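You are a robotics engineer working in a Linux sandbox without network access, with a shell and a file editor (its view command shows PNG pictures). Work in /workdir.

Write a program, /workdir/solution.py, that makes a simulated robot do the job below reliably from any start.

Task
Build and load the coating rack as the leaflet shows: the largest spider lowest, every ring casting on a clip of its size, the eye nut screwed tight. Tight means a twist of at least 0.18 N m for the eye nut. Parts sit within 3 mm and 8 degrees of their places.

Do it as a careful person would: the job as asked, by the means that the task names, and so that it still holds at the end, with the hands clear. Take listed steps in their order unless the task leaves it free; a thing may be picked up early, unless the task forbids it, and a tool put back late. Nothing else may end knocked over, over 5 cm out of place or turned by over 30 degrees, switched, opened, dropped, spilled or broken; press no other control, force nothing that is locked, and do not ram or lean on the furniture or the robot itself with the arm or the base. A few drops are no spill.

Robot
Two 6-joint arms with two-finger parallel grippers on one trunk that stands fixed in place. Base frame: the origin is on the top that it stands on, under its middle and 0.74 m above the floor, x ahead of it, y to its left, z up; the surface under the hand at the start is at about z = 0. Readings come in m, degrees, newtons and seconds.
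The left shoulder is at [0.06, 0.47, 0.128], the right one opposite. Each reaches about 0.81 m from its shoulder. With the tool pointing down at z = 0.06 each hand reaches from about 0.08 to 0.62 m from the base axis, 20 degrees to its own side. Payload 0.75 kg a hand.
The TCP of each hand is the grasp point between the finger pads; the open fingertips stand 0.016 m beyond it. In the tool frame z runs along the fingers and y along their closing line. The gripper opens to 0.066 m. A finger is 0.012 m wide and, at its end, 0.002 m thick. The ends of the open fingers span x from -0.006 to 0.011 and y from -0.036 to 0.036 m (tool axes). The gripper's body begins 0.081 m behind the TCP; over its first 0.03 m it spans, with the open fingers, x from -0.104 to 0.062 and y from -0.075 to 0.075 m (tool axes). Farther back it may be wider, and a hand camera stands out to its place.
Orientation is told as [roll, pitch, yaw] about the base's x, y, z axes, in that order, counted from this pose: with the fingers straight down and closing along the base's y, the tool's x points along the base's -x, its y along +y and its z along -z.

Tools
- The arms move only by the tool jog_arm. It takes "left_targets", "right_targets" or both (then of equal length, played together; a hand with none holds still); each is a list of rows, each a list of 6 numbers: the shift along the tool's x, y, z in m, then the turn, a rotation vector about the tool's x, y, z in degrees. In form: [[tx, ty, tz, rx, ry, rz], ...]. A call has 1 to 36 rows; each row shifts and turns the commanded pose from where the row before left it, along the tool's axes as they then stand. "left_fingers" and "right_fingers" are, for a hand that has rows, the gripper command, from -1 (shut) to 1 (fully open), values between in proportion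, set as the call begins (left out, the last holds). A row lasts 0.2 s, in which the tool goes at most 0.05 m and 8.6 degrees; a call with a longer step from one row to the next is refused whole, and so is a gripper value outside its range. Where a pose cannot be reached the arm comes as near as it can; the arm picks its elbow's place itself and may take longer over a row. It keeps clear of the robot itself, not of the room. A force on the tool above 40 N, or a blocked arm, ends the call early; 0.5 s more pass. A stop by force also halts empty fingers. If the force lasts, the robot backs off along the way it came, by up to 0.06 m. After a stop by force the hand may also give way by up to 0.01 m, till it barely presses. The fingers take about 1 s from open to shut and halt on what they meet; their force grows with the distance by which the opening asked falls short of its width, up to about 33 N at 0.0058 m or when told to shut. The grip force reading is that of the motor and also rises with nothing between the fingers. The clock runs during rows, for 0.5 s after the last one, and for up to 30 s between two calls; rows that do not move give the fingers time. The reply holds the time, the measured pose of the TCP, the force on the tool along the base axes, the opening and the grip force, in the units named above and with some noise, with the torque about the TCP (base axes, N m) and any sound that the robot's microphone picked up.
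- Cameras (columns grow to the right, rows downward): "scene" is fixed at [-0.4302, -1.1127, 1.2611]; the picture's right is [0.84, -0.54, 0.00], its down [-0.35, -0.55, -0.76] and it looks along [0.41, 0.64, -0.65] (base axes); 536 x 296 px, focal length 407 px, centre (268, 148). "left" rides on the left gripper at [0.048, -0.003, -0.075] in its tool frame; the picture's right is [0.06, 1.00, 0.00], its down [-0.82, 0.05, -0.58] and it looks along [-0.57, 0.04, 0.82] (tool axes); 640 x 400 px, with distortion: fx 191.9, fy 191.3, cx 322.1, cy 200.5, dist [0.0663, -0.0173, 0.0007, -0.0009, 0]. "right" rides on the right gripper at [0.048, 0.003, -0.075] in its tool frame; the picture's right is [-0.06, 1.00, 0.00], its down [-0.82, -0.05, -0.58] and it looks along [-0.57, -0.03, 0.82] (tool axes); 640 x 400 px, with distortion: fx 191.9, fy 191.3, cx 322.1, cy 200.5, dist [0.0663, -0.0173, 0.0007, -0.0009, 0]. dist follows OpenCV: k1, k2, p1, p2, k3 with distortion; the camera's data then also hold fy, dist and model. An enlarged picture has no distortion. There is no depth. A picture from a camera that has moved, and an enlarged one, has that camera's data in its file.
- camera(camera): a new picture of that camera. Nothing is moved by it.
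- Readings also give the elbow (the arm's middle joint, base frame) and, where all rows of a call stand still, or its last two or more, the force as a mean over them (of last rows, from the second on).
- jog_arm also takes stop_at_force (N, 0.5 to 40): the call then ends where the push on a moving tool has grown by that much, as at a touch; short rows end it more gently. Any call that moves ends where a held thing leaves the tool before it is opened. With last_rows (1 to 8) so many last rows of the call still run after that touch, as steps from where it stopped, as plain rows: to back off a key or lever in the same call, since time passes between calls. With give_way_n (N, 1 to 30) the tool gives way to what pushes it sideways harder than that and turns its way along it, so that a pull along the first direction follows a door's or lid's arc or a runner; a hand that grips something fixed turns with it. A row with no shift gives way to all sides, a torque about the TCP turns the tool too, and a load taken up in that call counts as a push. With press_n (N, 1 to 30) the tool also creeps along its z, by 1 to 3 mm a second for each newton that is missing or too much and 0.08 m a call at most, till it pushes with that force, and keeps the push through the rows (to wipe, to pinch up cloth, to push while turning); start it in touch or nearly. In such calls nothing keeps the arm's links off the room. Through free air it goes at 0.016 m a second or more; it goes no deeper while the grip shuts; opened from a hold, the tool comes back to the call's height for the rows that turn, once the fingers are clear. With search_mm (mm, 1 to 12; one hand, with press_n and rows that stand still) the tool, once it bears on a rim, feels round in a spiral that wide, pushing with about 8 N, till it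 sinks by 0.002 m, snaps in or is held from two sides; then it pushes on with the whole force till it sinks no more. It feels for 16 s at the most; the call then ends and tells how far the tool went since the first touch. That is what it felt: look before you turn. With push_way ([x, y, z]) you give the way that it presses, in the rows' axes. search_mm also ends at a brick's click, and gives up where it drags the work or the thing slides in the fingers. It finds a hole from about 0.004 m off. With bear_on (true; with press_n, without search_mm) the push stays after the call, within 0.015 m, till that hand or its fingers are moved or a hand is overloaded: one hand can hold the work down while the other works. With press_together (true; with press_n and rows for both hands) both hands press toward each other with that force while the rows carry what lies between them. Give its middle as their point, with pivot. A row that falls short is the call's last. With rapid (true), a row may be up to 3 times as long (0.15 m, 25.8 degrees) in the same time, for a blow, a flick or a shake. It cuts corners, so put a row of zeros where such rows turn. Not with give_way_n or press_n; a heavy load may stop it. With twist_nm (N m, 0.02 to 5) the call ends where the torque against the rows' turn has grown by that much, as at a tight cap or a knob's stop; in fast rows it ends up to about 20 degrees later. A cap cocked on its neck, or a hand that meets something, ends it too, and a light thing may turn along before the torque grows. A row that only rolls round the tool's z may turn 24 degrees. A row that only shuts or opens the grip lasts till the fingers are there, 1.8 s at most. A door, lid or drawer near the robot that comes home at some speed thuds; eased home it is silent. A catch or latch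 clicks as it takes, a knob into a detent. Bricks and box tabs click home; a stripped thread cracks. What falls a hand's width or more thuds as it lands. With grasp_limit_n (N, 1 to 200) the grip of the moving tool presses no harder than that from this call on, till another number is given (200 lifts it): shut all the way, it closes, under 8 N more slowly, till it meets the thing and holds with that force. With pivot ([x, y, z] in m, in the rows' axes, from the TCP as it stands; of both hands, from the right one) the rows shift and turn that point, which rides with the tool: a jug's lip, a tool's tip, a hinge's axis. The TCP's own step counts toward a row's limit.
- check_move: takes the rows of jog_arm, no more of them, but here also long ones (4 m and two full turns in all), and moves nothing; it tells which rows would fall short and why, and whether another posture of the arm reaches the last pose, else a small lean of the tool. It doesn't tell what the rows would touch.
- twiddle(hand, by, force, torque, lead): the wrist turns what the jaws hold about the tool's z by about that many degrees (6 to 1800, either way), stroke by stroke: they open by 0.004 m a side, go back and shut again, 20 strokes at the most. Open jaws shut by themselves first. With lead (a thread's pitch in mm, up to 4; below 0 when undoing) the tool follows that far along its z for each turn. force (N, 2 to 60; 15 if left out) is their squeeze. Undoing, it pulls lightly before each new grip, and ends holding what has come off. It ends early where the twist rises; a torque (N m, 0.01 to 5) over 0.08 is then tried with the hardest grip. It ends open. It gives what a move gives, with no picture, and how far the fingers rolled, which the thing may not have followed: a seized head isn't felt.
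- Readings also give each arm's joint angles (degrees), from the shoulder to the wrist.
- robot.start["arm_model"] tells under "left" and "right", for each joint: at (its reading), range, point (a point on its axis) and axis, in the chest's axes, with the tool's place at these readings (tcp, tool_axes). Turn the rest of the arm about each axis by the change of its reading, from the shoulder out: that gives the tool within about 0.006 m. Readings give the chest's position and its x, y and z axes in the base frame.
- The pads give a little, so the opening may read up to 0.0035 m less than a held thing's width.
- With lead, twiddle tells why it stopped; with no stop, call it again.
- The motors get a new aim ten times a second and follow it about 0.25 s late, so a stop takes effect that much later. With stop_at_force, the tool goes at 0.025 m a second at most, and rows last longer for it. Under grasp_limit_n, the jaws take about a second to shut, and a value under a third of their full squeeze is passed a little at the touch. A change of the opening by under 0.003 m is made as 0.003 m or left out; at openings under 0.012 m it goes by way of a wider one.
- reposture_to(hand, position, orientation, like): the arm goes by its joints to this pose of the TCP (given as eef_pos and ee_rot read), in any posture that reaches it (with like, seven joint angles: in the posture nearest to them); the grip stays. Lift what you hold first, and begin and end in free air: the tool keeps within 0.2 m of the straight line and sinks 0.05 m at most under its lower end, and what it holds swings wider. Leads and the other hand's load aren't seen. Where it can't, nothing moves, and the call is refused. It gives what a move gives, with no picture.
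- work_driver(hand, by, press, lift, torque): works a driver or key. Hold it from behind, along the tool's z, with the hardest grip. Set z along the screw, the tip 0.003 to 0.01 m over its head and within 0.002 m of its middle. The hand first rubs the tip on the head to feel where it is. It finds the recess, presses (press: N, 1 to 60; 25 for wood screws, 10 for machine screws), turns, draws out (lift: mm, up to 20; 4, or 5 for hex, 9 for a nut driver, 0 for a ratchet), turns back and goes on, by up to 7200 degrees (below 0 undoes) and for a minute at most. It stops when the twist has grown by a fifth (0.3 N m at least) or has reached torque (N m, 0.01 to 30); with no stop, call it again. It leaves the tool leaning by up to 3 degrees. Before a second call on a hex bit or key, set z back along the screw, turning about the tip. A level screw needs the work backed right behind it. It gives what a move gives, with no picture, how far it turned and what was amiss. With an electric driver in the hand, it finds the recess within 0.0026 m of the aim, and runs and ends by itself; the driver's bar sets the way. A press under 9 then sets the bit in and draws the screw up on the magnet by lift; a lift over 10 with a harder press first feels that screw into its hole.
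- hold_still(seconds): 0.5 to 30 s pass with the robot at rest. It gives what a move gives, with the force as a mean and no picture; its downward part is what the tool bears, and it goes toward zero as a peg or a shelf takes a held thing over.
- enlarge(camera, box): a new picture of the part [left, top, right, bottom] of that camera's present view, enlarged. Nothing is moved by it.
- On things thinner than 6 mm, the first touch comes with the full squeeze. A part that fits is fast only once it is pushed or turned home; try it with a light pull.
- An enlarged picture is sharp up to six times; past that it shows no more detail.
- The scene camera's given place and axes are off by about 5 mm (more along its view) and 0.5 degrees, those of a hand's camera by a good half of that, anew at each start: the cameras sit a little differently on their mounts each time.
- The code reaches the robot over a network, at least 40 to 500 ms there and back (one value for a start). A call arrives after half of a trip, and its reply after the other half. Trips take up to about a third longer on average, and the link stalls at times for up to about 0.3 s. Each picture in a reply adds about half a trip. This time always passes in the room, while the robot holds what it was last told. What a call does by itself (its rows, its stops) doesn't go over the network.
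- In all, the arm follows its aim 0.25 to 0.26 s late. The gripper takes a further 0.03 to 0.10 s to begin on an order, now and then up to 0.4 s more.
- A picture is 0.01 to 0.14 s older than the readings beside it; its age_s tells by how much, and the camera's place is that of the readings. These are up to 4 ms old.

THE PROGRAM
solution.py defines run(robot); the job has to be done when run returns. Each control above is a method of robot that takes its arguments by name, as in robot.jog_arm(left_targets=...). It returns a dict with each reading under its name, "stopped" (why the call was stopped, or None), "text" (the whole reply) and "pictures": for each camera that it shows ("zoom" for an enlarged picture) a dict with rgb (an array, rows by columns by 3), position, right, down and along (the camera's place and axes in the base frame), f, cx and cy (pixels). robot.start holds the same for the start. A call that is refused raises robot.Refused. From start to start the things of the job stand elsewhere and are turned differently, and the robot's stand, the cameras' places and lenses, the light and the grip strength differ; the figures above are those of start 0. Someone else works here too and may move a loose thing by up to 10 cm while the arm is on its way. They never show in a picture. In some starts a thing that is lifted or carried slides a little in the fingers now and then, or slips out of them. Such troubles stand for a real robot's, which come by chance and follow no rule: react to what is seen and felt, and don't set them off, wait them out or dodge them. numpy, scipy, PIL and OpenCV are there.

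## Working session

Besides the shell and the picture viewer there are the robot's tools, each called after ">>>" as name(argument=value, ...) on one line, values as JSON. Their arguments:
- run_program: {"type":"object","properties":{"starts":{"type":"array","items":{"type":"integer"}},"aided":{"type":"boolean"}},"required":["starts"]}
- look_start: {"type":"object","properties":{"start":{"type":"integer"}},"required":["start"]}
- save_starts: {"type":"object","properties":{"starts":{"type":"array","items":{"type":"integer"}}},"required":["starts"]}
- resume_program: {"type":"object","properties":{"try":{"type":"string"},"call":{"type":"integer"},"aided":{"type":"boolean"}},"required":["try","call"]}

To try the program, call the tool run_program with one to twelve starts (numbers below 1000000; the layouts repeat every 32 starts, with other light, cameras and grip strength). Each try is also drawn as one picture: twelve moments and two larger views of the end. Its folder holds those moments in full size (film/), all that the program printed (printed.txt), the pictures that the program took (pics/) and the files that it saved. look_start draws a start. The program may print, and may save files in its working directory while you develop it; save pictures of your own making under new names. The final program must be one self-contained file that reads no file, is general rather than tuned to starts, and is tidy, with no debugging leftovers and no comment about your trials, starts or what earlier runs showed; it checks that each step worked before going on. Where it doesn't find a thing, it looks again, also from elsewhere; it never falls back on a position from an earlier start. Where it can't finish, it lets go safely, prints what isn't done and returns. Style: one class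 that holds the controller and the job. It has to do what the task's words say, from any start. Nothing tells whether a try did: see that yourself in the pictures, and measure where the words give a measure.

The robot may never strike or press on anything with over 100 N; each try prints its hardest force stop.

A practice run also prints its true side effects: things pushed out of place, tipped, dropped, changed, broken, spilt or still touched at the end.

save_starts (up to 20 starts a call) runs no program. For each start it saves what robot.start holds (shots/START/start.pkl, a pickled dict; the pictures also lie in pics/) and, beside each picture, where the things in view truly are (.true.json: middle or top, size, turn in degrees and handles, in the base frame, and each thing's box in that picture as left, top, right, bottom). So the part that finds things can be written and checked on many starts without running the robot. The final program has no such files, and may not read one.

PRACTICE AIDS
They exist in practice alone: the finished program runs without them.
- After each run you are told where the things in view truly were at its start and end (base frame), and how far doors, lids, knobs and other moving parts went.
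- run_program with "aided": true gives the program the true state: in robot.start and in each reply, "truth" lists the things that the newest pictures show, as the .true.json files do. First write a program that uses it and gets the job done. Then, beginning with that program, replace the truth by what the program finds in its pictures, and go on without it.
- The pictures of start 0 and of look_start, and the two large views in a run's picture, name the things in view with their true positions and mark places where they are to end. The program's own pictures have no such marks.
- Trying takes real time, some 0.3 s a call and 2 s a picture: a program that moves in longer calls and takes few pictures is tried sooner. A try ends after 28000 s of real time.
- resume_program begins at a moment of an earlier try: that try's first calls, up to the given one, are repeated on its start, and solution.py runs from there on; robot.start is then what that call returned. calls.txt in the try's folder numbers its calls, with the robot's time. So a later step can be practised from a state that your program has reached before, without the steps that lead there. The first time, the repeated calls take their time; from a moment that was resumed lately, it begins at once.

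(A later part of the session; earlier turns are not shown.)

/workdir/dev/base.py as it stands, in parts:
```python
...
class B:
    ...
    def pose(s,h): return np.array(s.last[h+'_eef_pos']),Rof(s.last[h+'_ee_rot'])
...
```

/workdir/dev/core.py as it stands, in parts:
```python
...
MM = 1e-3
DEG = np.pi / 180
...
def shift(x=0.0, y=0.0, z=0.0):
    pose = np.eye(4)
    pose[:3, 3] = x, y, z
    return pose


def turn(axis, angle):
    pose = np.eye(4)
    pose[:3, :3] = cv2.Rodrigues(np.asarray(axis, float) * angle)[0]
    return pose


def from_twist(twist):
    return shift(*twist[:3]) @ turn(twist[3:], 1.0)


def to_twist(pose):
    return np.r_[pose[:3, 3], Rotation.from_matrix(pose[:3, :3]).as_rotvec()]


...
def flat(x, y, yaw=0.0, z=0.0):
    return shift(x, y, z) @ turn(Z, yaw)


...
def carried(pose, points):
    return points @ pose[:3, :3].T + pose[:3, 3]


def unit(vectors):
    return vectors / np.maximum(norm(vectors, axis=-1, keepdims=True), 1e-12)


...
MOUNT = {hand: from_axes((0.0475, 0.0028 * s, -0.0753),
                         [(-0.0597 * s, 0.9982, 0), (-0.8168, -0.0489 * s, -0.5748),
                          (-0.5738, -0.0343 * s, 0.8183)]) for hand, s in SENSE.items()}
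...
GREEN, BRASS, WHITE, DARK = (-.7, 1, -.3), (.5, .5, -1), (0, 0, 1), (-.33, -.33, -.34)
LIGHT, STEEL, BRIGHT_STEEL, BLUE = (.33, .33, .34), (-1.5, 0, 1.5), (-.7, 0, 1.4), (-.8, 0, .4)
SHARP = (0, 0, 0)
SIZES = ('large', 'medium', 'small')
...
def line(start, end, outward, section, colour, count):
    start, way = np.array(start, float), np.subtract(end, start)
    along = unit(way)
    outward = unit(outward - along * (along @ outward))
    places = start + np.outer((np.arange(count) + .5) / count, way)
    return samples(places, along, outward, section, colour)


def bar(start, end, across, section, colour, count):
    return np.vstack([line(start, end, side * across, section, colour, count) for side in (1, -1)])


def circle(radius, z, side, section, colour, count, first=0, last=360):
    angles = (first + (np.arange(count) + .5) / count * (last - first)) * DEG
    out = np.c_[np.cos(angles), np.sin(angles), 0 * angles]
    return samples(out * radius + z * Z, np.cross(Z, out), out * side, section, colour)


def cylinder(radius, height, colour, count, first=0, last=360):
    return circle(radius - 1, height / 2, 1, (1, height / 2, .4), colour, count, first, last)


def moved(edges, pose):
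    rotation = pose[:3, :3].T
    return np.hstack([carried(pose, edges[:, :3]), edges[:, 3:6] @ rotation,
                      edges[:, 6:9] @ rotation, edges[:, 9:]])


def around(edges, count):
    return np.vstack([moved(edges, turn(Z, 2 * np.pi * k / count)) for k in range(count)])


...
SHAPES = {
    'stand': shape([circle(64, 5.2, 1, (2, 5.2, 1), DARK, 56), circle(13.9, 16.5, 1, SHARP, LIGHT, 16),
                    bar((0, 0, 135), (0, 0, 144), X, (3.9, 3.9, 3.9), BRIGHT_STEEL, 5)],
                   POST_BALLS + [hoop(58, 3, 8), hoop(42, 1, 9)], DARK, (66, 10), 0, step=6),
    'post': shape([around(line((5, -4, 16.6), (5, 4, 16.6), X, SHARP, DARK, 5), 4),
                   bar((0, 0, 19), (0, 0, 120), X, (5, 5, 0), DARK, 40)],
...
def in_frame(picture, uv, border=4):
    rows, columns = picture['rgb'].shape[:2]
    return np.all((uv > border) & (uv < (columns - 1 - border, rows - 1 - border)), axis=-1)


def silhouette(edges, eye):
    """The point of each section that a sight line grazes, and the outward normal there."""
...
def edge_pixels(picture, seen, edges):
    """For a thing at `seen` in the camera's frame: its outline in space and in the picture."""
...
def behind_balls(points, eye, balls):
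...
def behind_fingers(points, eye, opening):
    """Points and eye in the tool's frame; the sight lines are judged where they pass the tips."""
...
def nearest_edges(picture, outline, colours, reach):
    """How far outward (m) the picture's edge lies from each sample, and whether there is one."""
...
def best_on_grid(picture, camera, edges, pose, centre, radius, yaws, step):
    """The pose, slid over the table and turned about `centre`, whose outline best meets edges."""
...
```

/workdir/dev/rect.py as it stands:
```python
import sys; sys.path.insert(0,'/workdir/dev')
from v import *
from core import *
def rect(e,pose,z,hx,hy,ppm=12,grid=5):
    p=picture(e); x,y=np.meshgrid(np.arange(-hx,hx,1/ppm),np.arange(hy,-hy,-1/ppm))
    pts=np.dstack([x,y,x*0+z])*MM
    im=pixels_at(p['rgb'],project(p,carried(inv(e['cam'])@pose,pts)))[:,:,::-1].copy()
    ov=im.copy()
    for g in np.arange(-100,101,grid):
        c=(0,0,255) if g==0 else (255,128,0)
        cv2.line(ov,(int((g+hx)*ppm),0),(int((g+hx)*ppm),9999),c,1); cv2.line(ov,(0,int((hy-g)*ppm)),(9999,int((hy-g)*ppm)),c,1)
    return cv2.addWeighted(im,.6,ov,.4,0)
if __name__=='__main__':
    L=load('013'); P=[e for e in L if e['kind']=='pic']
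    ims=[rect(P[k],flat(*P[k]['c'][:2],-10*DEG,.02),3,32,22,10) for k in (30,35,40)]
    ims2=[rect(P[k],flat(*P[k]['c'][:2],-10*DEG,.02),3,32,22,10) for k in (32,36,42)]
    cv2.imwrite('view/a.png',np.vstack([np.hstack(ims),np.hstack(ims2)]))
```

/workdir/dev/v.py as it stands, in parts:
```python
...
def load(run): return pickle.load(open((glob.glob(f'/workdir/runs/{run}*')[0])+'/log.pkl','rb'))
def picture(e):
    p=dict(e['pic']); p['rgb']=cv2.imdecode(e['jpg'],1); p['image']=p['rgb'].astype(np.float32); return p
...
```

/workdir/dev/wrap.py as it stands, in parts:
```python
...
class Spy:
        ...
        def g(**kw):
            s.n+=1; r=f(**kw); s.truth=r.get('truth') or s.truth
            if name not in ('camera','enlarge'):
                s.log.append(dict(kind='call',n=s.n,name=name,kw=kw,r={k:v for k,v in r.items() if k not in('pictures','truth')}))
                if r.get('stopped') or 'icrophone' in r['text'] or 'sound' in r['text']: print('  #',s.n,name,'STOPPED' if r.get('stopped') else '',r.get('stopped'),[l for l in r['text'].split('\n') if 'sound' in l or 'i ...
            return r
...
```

View /workdir/view/a.png

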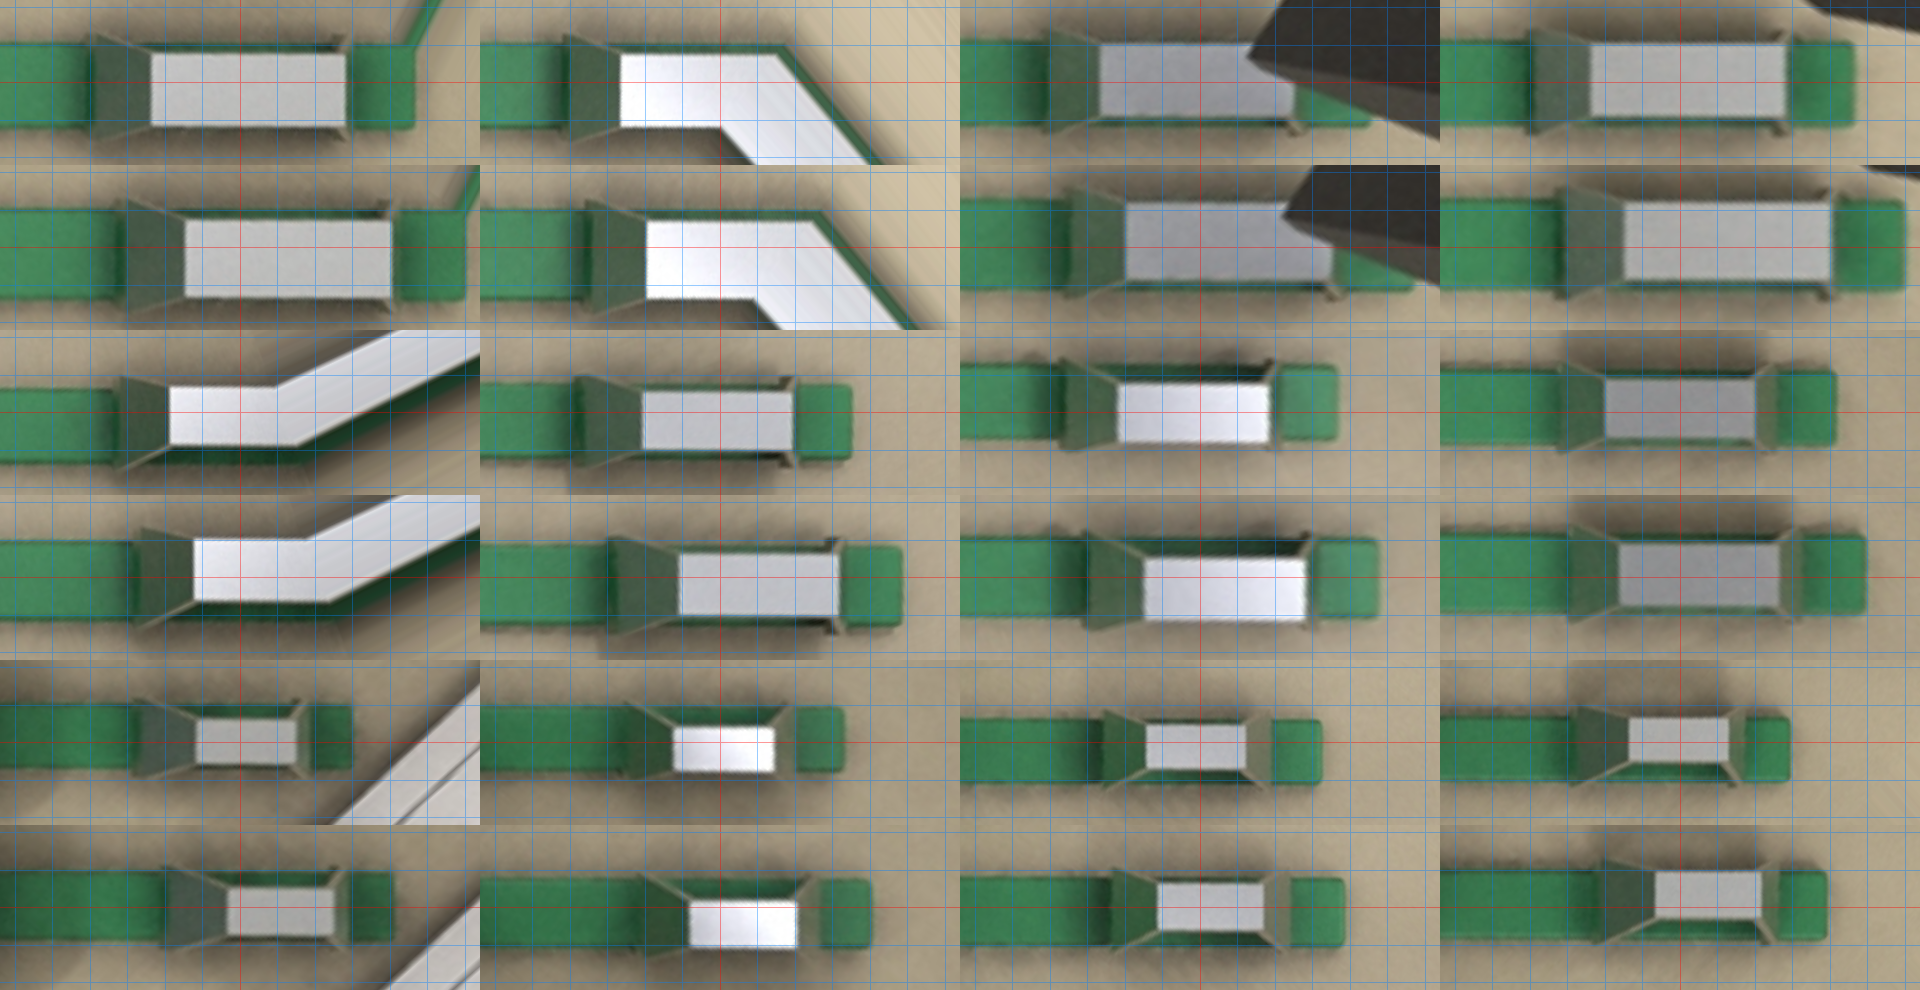

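```bash
cd /workdir && cat > dev/bundle.py <<'E'
import sys; sys.path.insert(0,'/workdir/dev')
from v import *
from core import *
np.set_printoptions(precision=2,suppress=True,linewidth=170)
SC=np.repeat([MM,1,1,MM,1],3)
def bundle(build,p0,items,free=None,balls=None,iters=8,reach0=2.0,pp=(.0006,.004),draw=None):
    """items: list of (entry, key, pose); build(p)->{key:edges mm}"""
    names=[k for k in p0 if free is None or k in free]; p=dict(p0)
    keys=sorted({k for _,k,_ in items}); obj={k:[po for _,kk,po in items if kk==k][0] for k in keys}
    dev=[np.eye(4) for _ in items]; pics=[picture(e) for e,_,_ in items]
    N=len(names)+6*len(keys)+6*len(items)
    for it,reach in enumerate(np.geomspace(reach0,.5,iters)):
        E0=build(p); dE=[build({**p,n:p[n]+.01}) for n in names]
        H=np.zeros((N,N)); g=np.zeros(N); stats=[]; ims=[]
        for i,n in enumerate(names): H[i,i]+=1/1.5**2; g[i]-=(p[n]-p0[n])/1.5**2
        for j,k in enumerate(keys):
            o=len(names)+6*j; H[o:o+6,o:o+6]+=np.diag(np.array([.02,.02,.002,.05,.05,.3])**-2)
        for i,(e,k,_) in enumerate(items):
            pic=pics[i]; seen=inv(e['cam'])@obj[k]@dev[i]; edges=E0[k]*SC
            ol=edge_pixels(pic,seen,edges); eye=inv(seen)[:3,3]
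            h=pic['hand']; vis=in_frame(pic,ol.uv)&~behind_fingers(carried(MOUNT[h]@seen,ol.points),MOUNT[h][:3,3],pic['opening'])
            if balls: vis&=~behind_balls(ol.points,eye,balls[k]*(1,1,1,.85))
            off,found=nearest_edges(pic,ol,edges[:,12:],reach*MM)
            rows=np.zeros((len(edges),N))
            for a,d in enumerate(dE): rows[:,a]=np.sum((silhouette(d[k]*SC,eye)[0]-ol.points)*ol.normal,1)/.01
            pr=np.hstack([ol.normal,np.cross(ol.points,ol.normal)])
            o=len(names)+6*keys.index(k); rows[:,o:o+6]=pr
            o=len(names)+6*len(keys)+6*i; rows[:,o:o+6]=pr
            W=np.repeat(pp,3)**-2.; H[o:o+6,o:o+6]+=np.diag(W); g[o:o+6]-=W*to_twist(dev[i])
            noise=np.hypot(.3/ol.scale,.1*MM); w=vis*found/noise**2/(1+(off/np.maximum(.5*reach*MM,noise))**2)**2
            H+=rows.T*w@rows; g+=rows.T@(w*off)
            good=found&(abs(off)<np.maximum(.4*MM,.8/ol.scale)); stats.append(good[vis].mean())
            if it==iters-1:
                im=cv2.resize(pic['rgb'][:,:,::-1],(640,400))
                for u,gd,v in zip(ol.uv,good,vis):
                    if v: cv2.circle(im,tuple(np.round(u).astype(int).tolist()),2,(0,0,255) if gd else (255,255,0),-1)
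                ims.append(cv2.resize(im,(400,250),interpolation=cv2.INTER_AREA))
        st=np.linalg.solve(H,g); C=np.sqrt(np.diag(inv(H)))
        for a,n in enumerate(names): p[n]+=st[a]
        for j,k in enumerate(keys): obj[k]=obj[k]@from_twist(st[len(names)+6*j:][:6])
        for i in range(len(items)): dev[i]=dev[i]@from_twist(st[len(names)+6*len(keys)+6*i:][:6])
    print({n:round(float(p[n]),2) for n in names}); print('sd',C[:len(names)]); print('shares',np.array(stats))
    for k in keys: print(k,obj[k][:3,3]*1e3,Rotation.from_matrix(obj[k][:3,:3]).as_euler('xyz',True))
    print('dev',np.std([to_twist(d)*[1e3,1e3,1e3,57,57,57] for d in dev],0))
    if draw: cv2.imwrite(draw,np.vstack([np.hstack(ims[i:i+5]) for i in range(0,len(ims),5)]))
    return p,obj
L=load('013'); P=[e for e in L if e['kind']=='pic']
E
cat > dev/b1.py <<'E'
from bundle import *
def spider(p,s):
    tip,clip,tl,tw,aw=(p[s[0]+k] for k in('tip','clip','tl','tw','aw')); z=p['th']/2; sec=(aw,z,.4); top=p['top']; H=p['H']
    hole=line((p['hole'],-4,H-.3),(p['hole'],4,H-.3),-X,SHARP,LIGHT,3)
    arm=np.vstack([bar((16,0,z),(clip-tl-9,0,z),Y,sec,GREEN,7),bar((tip-5,0,z),(tip-1,0,z),Y,sec,GREEN,2),
      line((tip-1,-3,z),(tip-1,3,z),X,(1,z,.4),GREEN,3),
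      bar((clip-tl+1,0,top),(clip+tl-1,0,top),Y,(tw,.2,0),WHITE,3),bar((clip,-2.5,top),(clip,2.5,top),X,(tl,.2,0),WHITE,2),
      cylinder(p['R'],H,GREEN,4,33,57),moved(hole,turn(Z,(45 if s=='medium' else 0)*DEG))])
    return around(arm,4)
p=dict(th=2.6,top=14.75,H=20,hole=5.4,R=12.4,ltip=104.5,lclip=75,ltl=13,ltw=5,law=6,mtip=87,mclip=62,mtl=10,mtw=4,maw=5.25,stip=70,sclip=50,stl=6.7,stw=3,saw=4.5)
items=[(P[5*i+j],s,flat(*P[5*i]['c'][:2],-45*DEG)) for i,s in enumerate(SIZES) for j in range(5)]
bundle(lambda p:{s:spider(p,s) for s in SIZES},p,items,balls={s:SHAPES[s+' spider'].balls for s in SIZES},draw='view/a.png')
def ring(p,s):
    hl,hw,w=(p[s[0]+k] for k in('hl','hw','w'))
    edge=[(0,-hw-w*p['y0']),(hl+w*.3,-hw-w*p['y1']),(hl+w*p['x2'],-hw-w*.6),(hl+w*p['x3'],-hw),(hl+w*p['x4'],hw+.2*w),(hl+w*p['x5'],hw+.75*w),(hl+w*.1,hw+p['y6']*w),(hl*.55,hw+p['y7']*w),(0,hw+p['y8']*w)]
    edges=[]
    for corners,counts,r,hh,zz in ((edge,(6,1,1,5,1,1,3,3),p['r1'],p['h1'],p['z1']),([(hl-1,hw),(0,hw)],(5,),p['r2'],p['h2'],p['z2']),([(hl,-hw+1),(hl,hw-1)],(4,),p['r2'],p['h2'],p['z2']),([(0,-hw),(hl-1,-hw)],(5,),p['r2'],p['h2'],p['z2'])):
        pts=np.c_[corners,np.full(len(corners),zz)]
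        for a,b,c in zip(pts,pts[1:],counts):
            out=unit(np.cross(b-a,Z))*(1 if corners is edge else -1)
            for m in ((1,1,1),(-1,1,1)): edges.append(line((a-2*out)*m,(b-2*out)*m,out*m,(2,hh,r),WHITE,c))
    return np.vstack(edges)
p=dict(lhl=19,lhw=8,lw=8,mhl=15.5,mhw=7,mw=7,shl=12,shw=6,sw=6,y0=1,y1=.88,x2=.85,x3=1,x4=.75,x5=.55,y6=1.15,y7=1.36,y8=1.42,r1=1.5,h1=2.5,z1=2.5,r2=.8,h2=2.5,z2=2.5)
items=[(P[30+5*i+j],s,flat(*P[30+5*i]['c'][:2],-10*DEG,.02)@shift(-.002,-.0005)) for i,s in enumerate(SIZES) for j in range(5)]
bundle(lambda p:{s:ring(p,s) for s in SIZES},p,items,free=[k for k in p if k not in('x3','z1')],draw='view/b.png',reach0=3)
E
cd dev && python3 b1.py 2>&1 | sed 's/view/..\/view/' ; ls ../view/*.png -la | head -3
```

```text
{'th': 1.48, 'top': 13.68, 'H': 18.68, 'hole': 5.31, 'R': 12.35, 'ltip': 103.98, 'lclip': 74.78, 'ltl': 12.85, 'ltw': 4.78, 'law': 6.01, 'mtip': 86.71, 'mclip': 61.77, 'mtl': 9.93, 'mtw': 3.81, 'maw': 5.28, 'stip': 69.71, 'sclip': 49.82, 'stl': 6.54, 'stw': 2.84, 'saw': 4.55}
sd [0.03 0.03 0.04 0.02 0.02 0.18 0.13 0.03 0.02 0.02 0.14 0.1  0.03 0.02 0.01 0.12 0.09 0.02 0.02 0.01]
shares [0.94 0.96 0.96 0.91 0.83 0.95 0.96 0.97 0.94 0.91 0.96 0.95 0.96 0.89 0.83]
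large [ 285.56 -225.08    1.26] [ -0.02  -0.04 -45.25]
medium [ 270.42 -394.38    1.49] [ -0.12  -0.08 -45.22]
small [ 445.34 -204.53    1.73] [ -0.04   0.   -45.21]
dev [0.26 0.33 0.44 0.12 0.07 0.05]
{'lhl': 18.79, 'lhw': 7.97, 'lw': 8.22, 'mhl': 15.69, 'mhw': 7.11, 'mw': 7.03, 'shl': 12.11, 'shw': 6.57, 'sw': 5.41, 'y0': 0.96, 'y1': 0.91, 'x2': 0.97, 'x4': 0.81, 'x5': 0.66, 'y6': 1.23, 'y7': 1.4, 'y8': 1.46, 'r1': 1.74, 'h1': 1.5, 'r2': 2.43, 'h2': 1.5, 'z2': 3.21}
sd [0.07 0.04 0.05 0.06 0.04 0.04 0.06 0.04 0.04 0.01 0.01 0.01 0.01 0.01 0.01 0.01 0.01 0.32 0.19 0.29 0.17 0.02]
shares [1.   1.   1.   1.   0.96 1.   0.99 0.99 1.   0.89 0.81 0.59 0.84 0.81 0.97]
large [230.41 307.99  19.34] [-1.56  0.11 -9.85]
medium [308.17 295.07  19.73] [-1.93  0.17 -9.86]
small [385.01 349.77  20.24] [ 1.15  0.44 -9.83]
dev [0.42 0.58 0.83 0.16 0.09 0.09]
-rw-r--r-- 1 agent agent 1940207 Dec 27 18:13 ../view/a.png
-rw-r--r-- 1 agent agent 1661688 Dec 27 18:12 ../view/b.png
-rw-r--r-- 1 agent agent 1930801 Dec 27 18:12 ../view/c.png
```

```bash
cd /workdir && python3 - <<'E'
s=open('dev/b1.py').read()
s=s.replace("z=p['th']/2; sec=(aw,z,.4)","z=(p['th']+p['lo'])/2; hh=(p['th']-p['lo'])/2; sec=(aw,hh,.4)").replace("X,(1,z,.4),GREEN","X,(1,hh,.4),GREEN").replace("p=dict(th=2.6,top=14.75,H=20,","p=dict(th=3,lo=1.3,top=15,H=20,")
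s=s.replace("balls={s:SHAPES[s+' spider']","free=[k for k in p if k!='H'],balls={s:SHAPES[s+' spider']")
s=s.replace("flat(*P[30+5*i]['c'][:2],-10*DEG,.02)@shift(-.002,-.0005))","flat(*[(.2304,.308),(.3082,.295),(.3855,.3492)][i],-10*DEG,.02))").replace("reach0=3","reach0=1.5")
s=s.replace("r1=1.5,h1=2.5,z1=2.5,r2=.8,h2=2.5,z2=2.5","r1=1.5,h1=2,z1=2.5,r2=.8,h2=1.5,z2=2.5").replace("k not in('x3','z1')","k not in('x3','z1','r2')")
open('dev/b1.py','w').write(s)
E
PYTHONPATH=dev python3 dev/b1.py
```

```text
Traceback (most recent call last):
  File "/workdir/dev/b1.py", line 1, in <module>
    from bundle import *
  File "/workdir/dev/bundle.py", line 2, in <module>
    from v import *
  File "/workdir/dev/v.py", line 2, in <module>
    import pickle,sys,cv2,numpy as np,glob
ModuleNotFoundError: No module named 'cv2'
```

View /workdir/view/b.png

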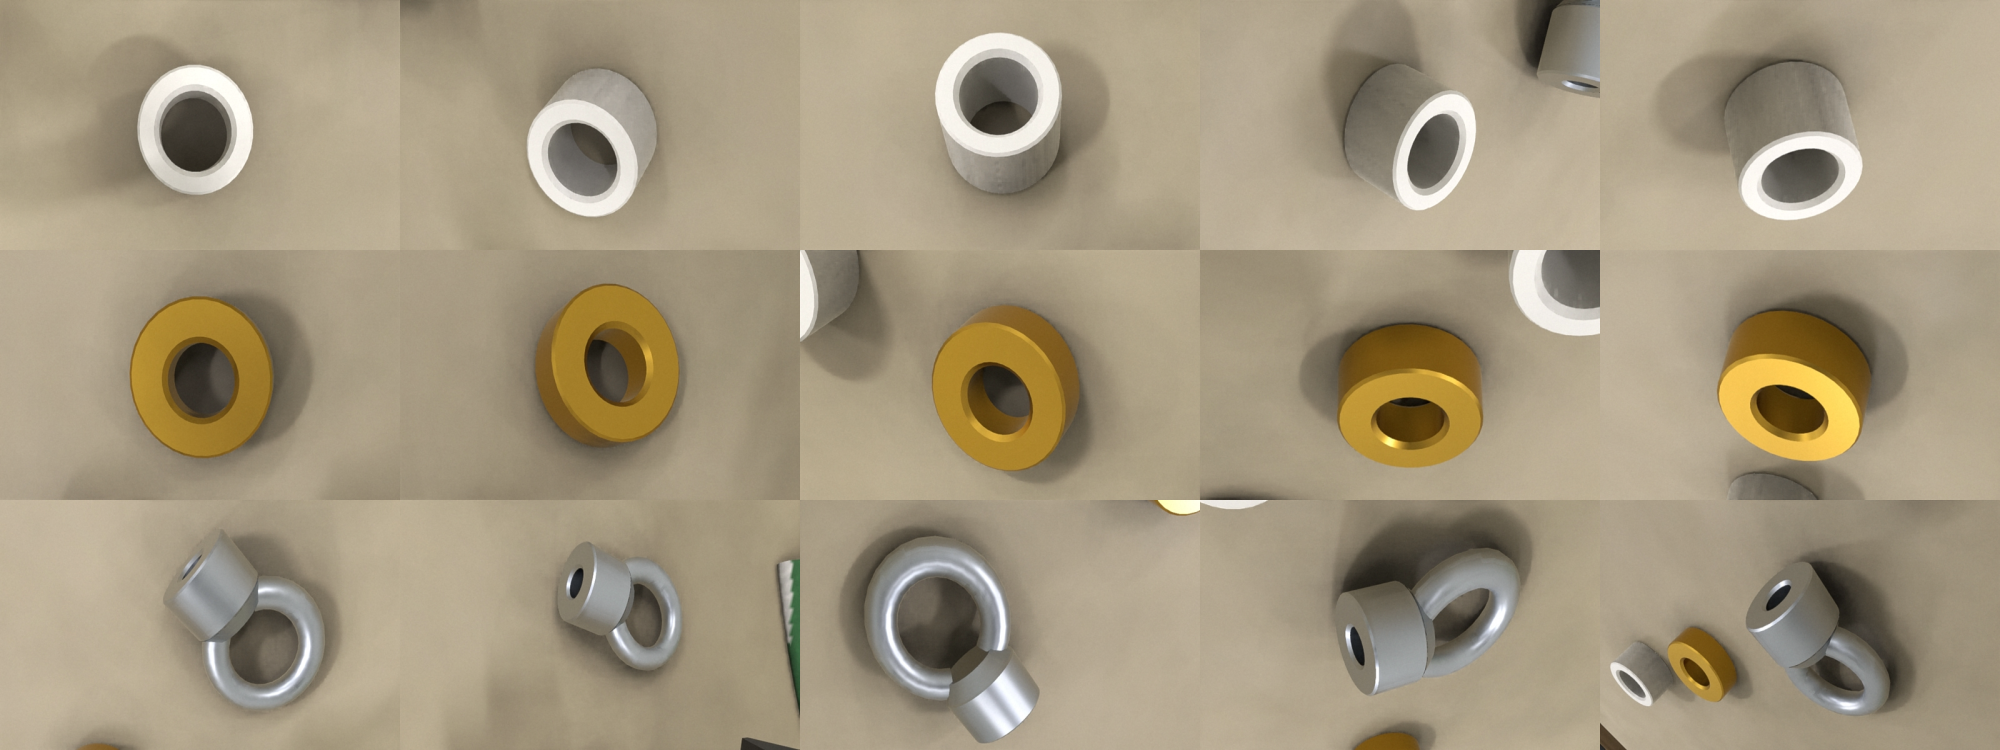

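```bash
cd /workdir && python3 dev/b1.py
```

```text
{'th': 2.63, 'lo': 1.2, 'top': 14.87, 'hole': 5.31, 'R': 12.24, 'ltip': 104.2, 'lclip': 74.94, 'ltl': 12.88, 'ltw': 4.79, 'law': 6.04, 'mtip': 86.9, 'mclip': 61.89, 'mtl': 9.95, 'mtw': 3.81, 'maw': 5.3, 'stip': 69.91, 'sclip': 49.95, 'stl': 6.55, 'stw': 2.85, 'saw': 4.57}
sd [0.03 0.03 0.02 0.02 0.02 0.16 0.12 0.03 0.02 0.02 0.13 0.1  0.03 0.02 0.01 0.11 0.08 0.02 0.02 0.01]
shares [0.94 0.96 0.97 0.92 0.87 0.96 0.96 0.97 0.96 0.94 0.99 0.94 0.93 0.92 0.87]
large [ 285.56 -225.12   -0.23] [ -0.03  -0.04 -45.25]
medium [ 270.37 -394.36    0.02] [ -0.11  -0.09 -45.22]
small [ 445.54 -204.52    0.13] [ -0.03  -0.03 -45.21]
dev [0.34 0.32 0.46 0.12 0.07 0.05]
{'lhl': 19.0, 'lhw': 8.12, 'lw': 8.17, 'mhl': 15.75, 'mhw': 7.15, 'mw': 7.05, 'shl': 12.0, 'shw': 6.09, 'sw': 5.91, 'y0': 0.93, 'y1': 0.88, 'x2': 0.97, 'x4': 0.81, 'x5': 0.64, 'y6': 1.19, 'y7': 1.37, 'y8': 1.42, 'r1': 4.05, 'h1': 3.37, 'h2': 0.59, 'z2': 3.58}
sd [0.07 0.04 0.05 0.05 0.03 0.04 0.05 0.03 0.04 0.01 0.01 0.01 0.   0.01 0.01 0.01 0.01 0.26 0.16 0.04 0.02]
shares [1.   0.81 1.   1.   0.94 1.   0.99 0.99 1.   0.93 0.8  0.59 0.59 0.87 1.  ]
large [230.31 307.78  18.85] [-0.01  0.19 -9.87]
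medium [308.3  295.23  19.39] [-0.84  0.1  -9.89]
small [384.79 349.68  19.6 ] [-1.11 -0.37 -9.94]
dev [0.49 0.63 0.89 0.21 0.06 0.11]
```

View /workdir/view/b.png

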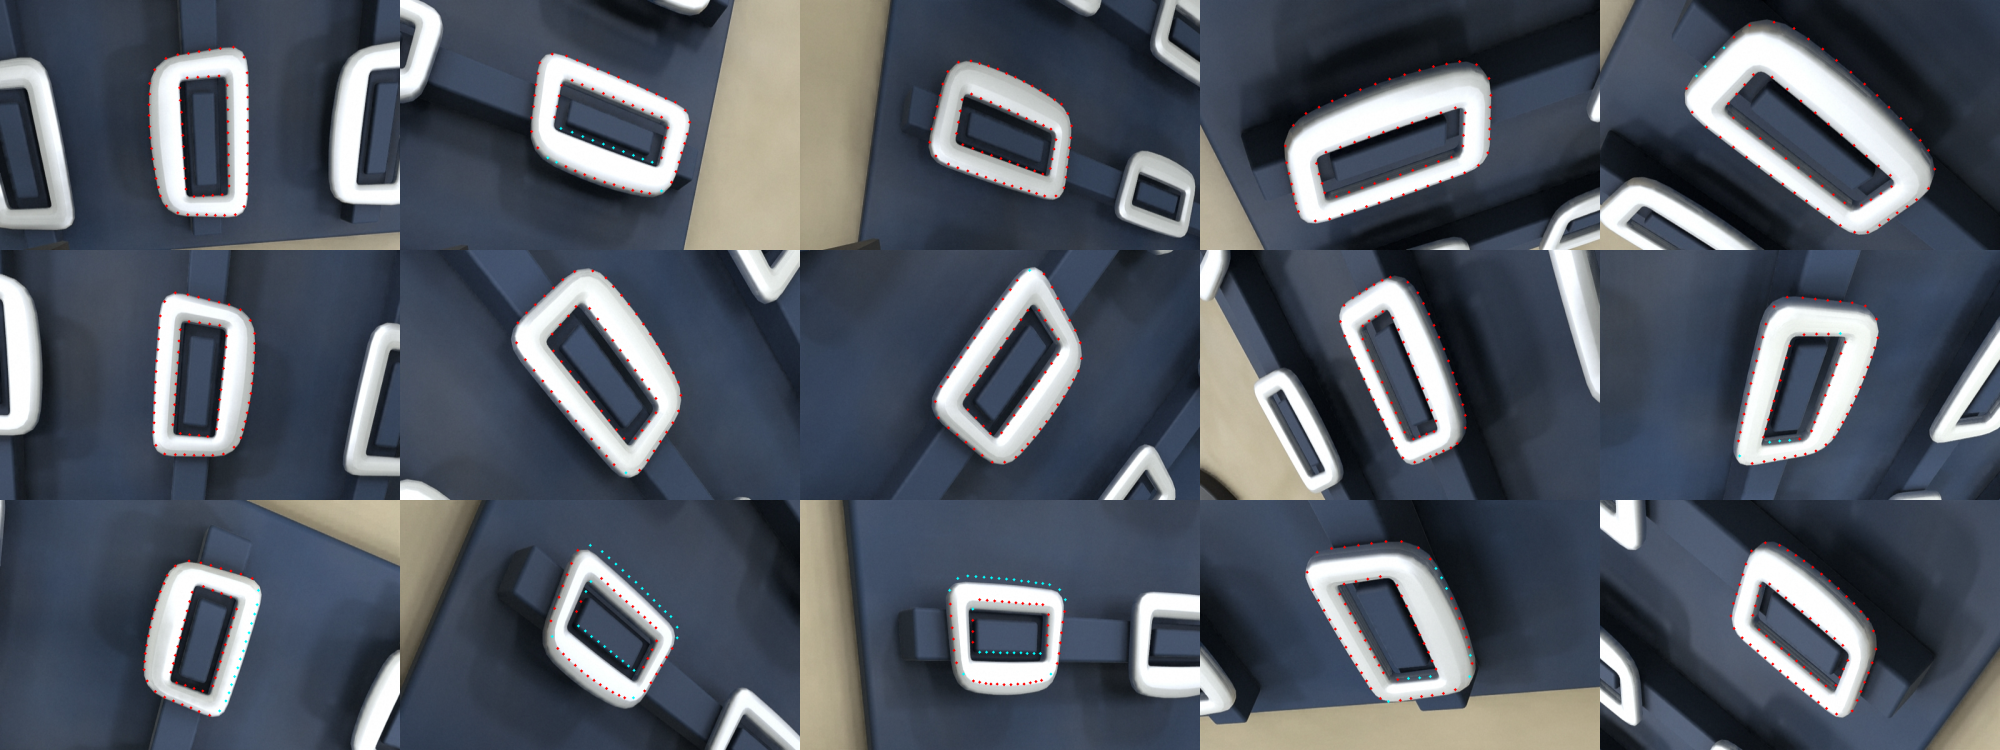

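```bash
cd /workdir && cat > dev/b2.py <<'E'
from bundle import *
def build(p):
    wire=(p['w'],)*3
    eye=[circle(p['er'],0,1,wire,STEEL,26,-40,220),circle(p['er'],0,-1,wire,STEEL,14,-25,205)]
    up=shift(z=p['ez'])@turn(X,np.pi/2)
    side=bar((0,0,1.5),(0,0,p['b']-1.5),X,(0,0,0),STEEL,6); side[:,9:12]=p['R']
    nut=np.vstack([moved(np.vstack(eye),up),circle(p['R']-1,1,1,(1,1,.9),STEEL,24),side,circle(p['nh'],0.3,-1,SHARP,LIGHT,12)])
    sp=np.vstack([circle(p['sR'],p['sz'],1,SHARP,WHITE,28),circle(p['sr'],p['sz2'],-1,SHARP,WHITE,20)])
    co=np.vstack([cylinder(p['cR'],p['cH'],BRASS,32),circle(p['cr'],p['cz'],-1,SHARP,BRASS,16)])
    return dict(nut=nut,spacer=sp,collar=co)
p=dict(w=4.2,er=15,ez=30.5,b=15,R=11,nh=3.8,sR=10.7,sz=15.7,sr=7.5,sz2=15,cR=12,cH=10,cr=5,cz=9)
import itertools
def init(e,k,pose):
    pic=picture(e); ed=build(p)[k]*SC
    return best_on_grid(pic,e['cam'],ed,pose,pose[:3,3] if k!='nut' else carried(pose,.025*Z),.02,np.arange(-np.pi,np.pi,.1) if k=='nut' else [0],.001)
s0=init(P[15],'spacer',flat(.395,-.383)); c0=init(P[20],'collar',flat(.43,-.503)); n0=init(P[27],'nut',flat(.43,-.44)@SHAPES['nut'].rests[0])
items=[(P[15+j],'spacer',s0) for j in range(5)]+[(P[20+j],'collar',c0) for j in range(5)]+[(P[25+j],'nut',n0) for j in range(5)]
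bundle(build,p,items,free=[k for k in p if k not in('b',)],draw='view/b.png',reach0=2,balls={k:SHAPES[k].balls for k in('nut','spacer','collar')},iters=12)
E
python3 dev/b2.py
```

```text
{'w': 3.13, 'er': 14.38, 'ez': 29.04, 'R': 11.08, 'nh': 2.93, 'sR': 11.94, 'sz': 15.59, 'sr': 7.48, 'sz2': 15.11, 'cR': 13.86, 'cH': 9.67, 'cr': 6.54, 'cz': 8.85}
sd [0.02 0.05 0.11 0.05 0.06 0.04 0.94 0.03 0.94 0.05 0.09 0.03 0.07]
shares [1.   1.   1.   1.   1.   1.   0.98 1.   0.96 1.   0.65 0.62 0.68 0.62 0.65]
collar [ 429.63 -502.41    1.69] [-0.35  0.17  0.  ]
nut [ 415.32 -430.04   15.54] [101.45  -0.52  84.71]
spacer [ 395.29 -382.78    1.33] [-0.2   0.21  0.  ]
dev [0.31 0.23 0.39 0.08 0.09 0.05]
```

View /workdir/view/b.png

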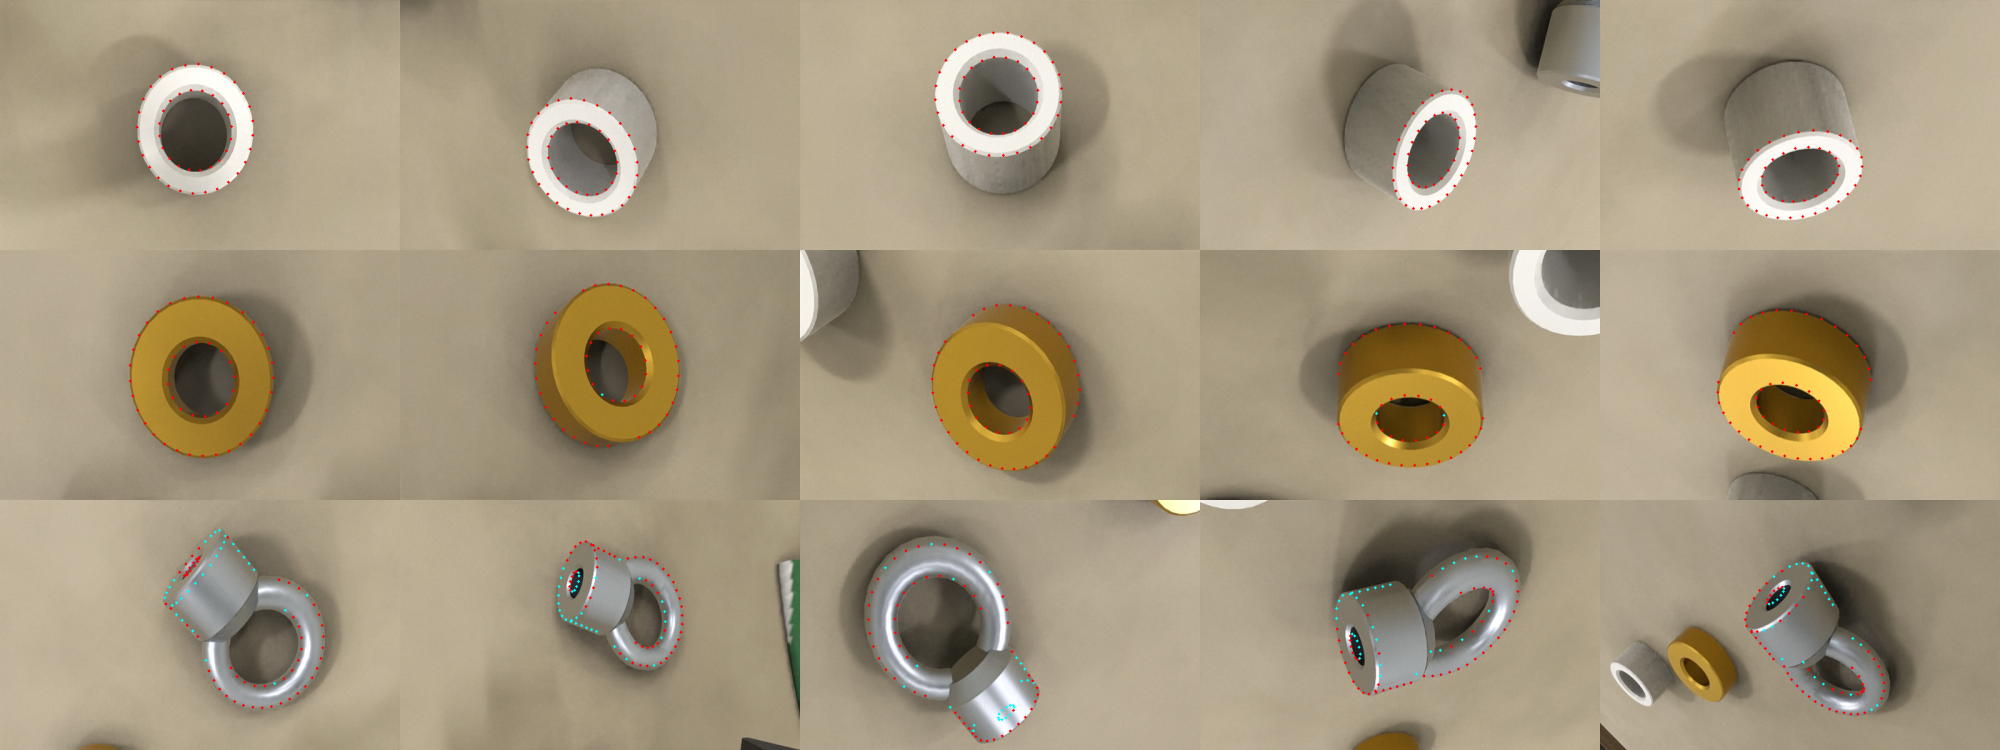

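```bash
cd /workdir && python3 - <<'E'
import sys; sys.path.insert(0,'dev')
from rect import *
L=load('013'); P=[e for e in L if e['kind']=='pic']
for k in (0,15,17,20,25,27): p=P[k]['pic']; print(k,p['f'],p['cx'],p['cy'],picture(P[k])['rgb'].shape,P[k]['cam'][:3,3])
L2=load('011'); Q={e['n']:e for e in L2 if e['kind']=='pic'}
for n in (122,132,133): p=Q[n]['pic']; print(n,p['f'],p['cx'],p['cy'],picture(Q[n])['rgb'].shape,Q[n]['cam'][:3,3])
r1=[rect(e,flat(.3953,-.3828),16,20,20,10) for e in (P[15],P[17],P[19],Q[133])]
r2=[rect(e,flat(.4296,-.5024),10,20,20,10) for e in (P[20],P[22],P[24],Q[122])]
n=flat(.4153,-.430,84.7*DEG,.0155)@turn(X,103*DEG)@shift(z=.025)@turn(X,-np.pi/2)
r3=[cv2.resize(rect(e,n,0,30,30,10),(400,400),interpolation=cv2.INTER_AREA) for e in (P[25],P[27],P[29],P[26])]
cv2.imwrite('view/a.png',np.vstack([np.hstack(r) for r in (r1,r2,r3)]))
E
```

```text
0 383.5 346.8 383.7 (397, 640, 3) [ 0.27450532 -0.2254128   0.20404973]
15 987.0 345.0 697.6 (397, 640, 3) [ 0.38881001 -0.37778786  0.15833835]
17 1071.8 363.9 746.1 (397, 640, 3) [ 0.40682599 -0.45829503  0.13952839]
20 1072.6 380.1 741.1 (397, 640, 3) [ 0.44227529 -0.48643426  0.15503504]
25 747.3 374.3 588.9 (397, 640, 3) [ 0.42694805 -0.42317673  0.16008691]
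27 814.5 334.4 631.4 (397, 640, 3) [ 0.50419873 -0.44999412  0.14222215]
122 1147.8 852.4 890.7 (397, 640, 3) [ 0.34170168 -0.34539345  0.40055088]
132 1120.7 609.5 108.1 (397, 640, 3) [ 0.19289895 -0.37232377  0.40221041]
133 1119.3 213.8 166.4 (397, 640, 3) [ 0.19289911 -0.37232386  0.40221052]
```

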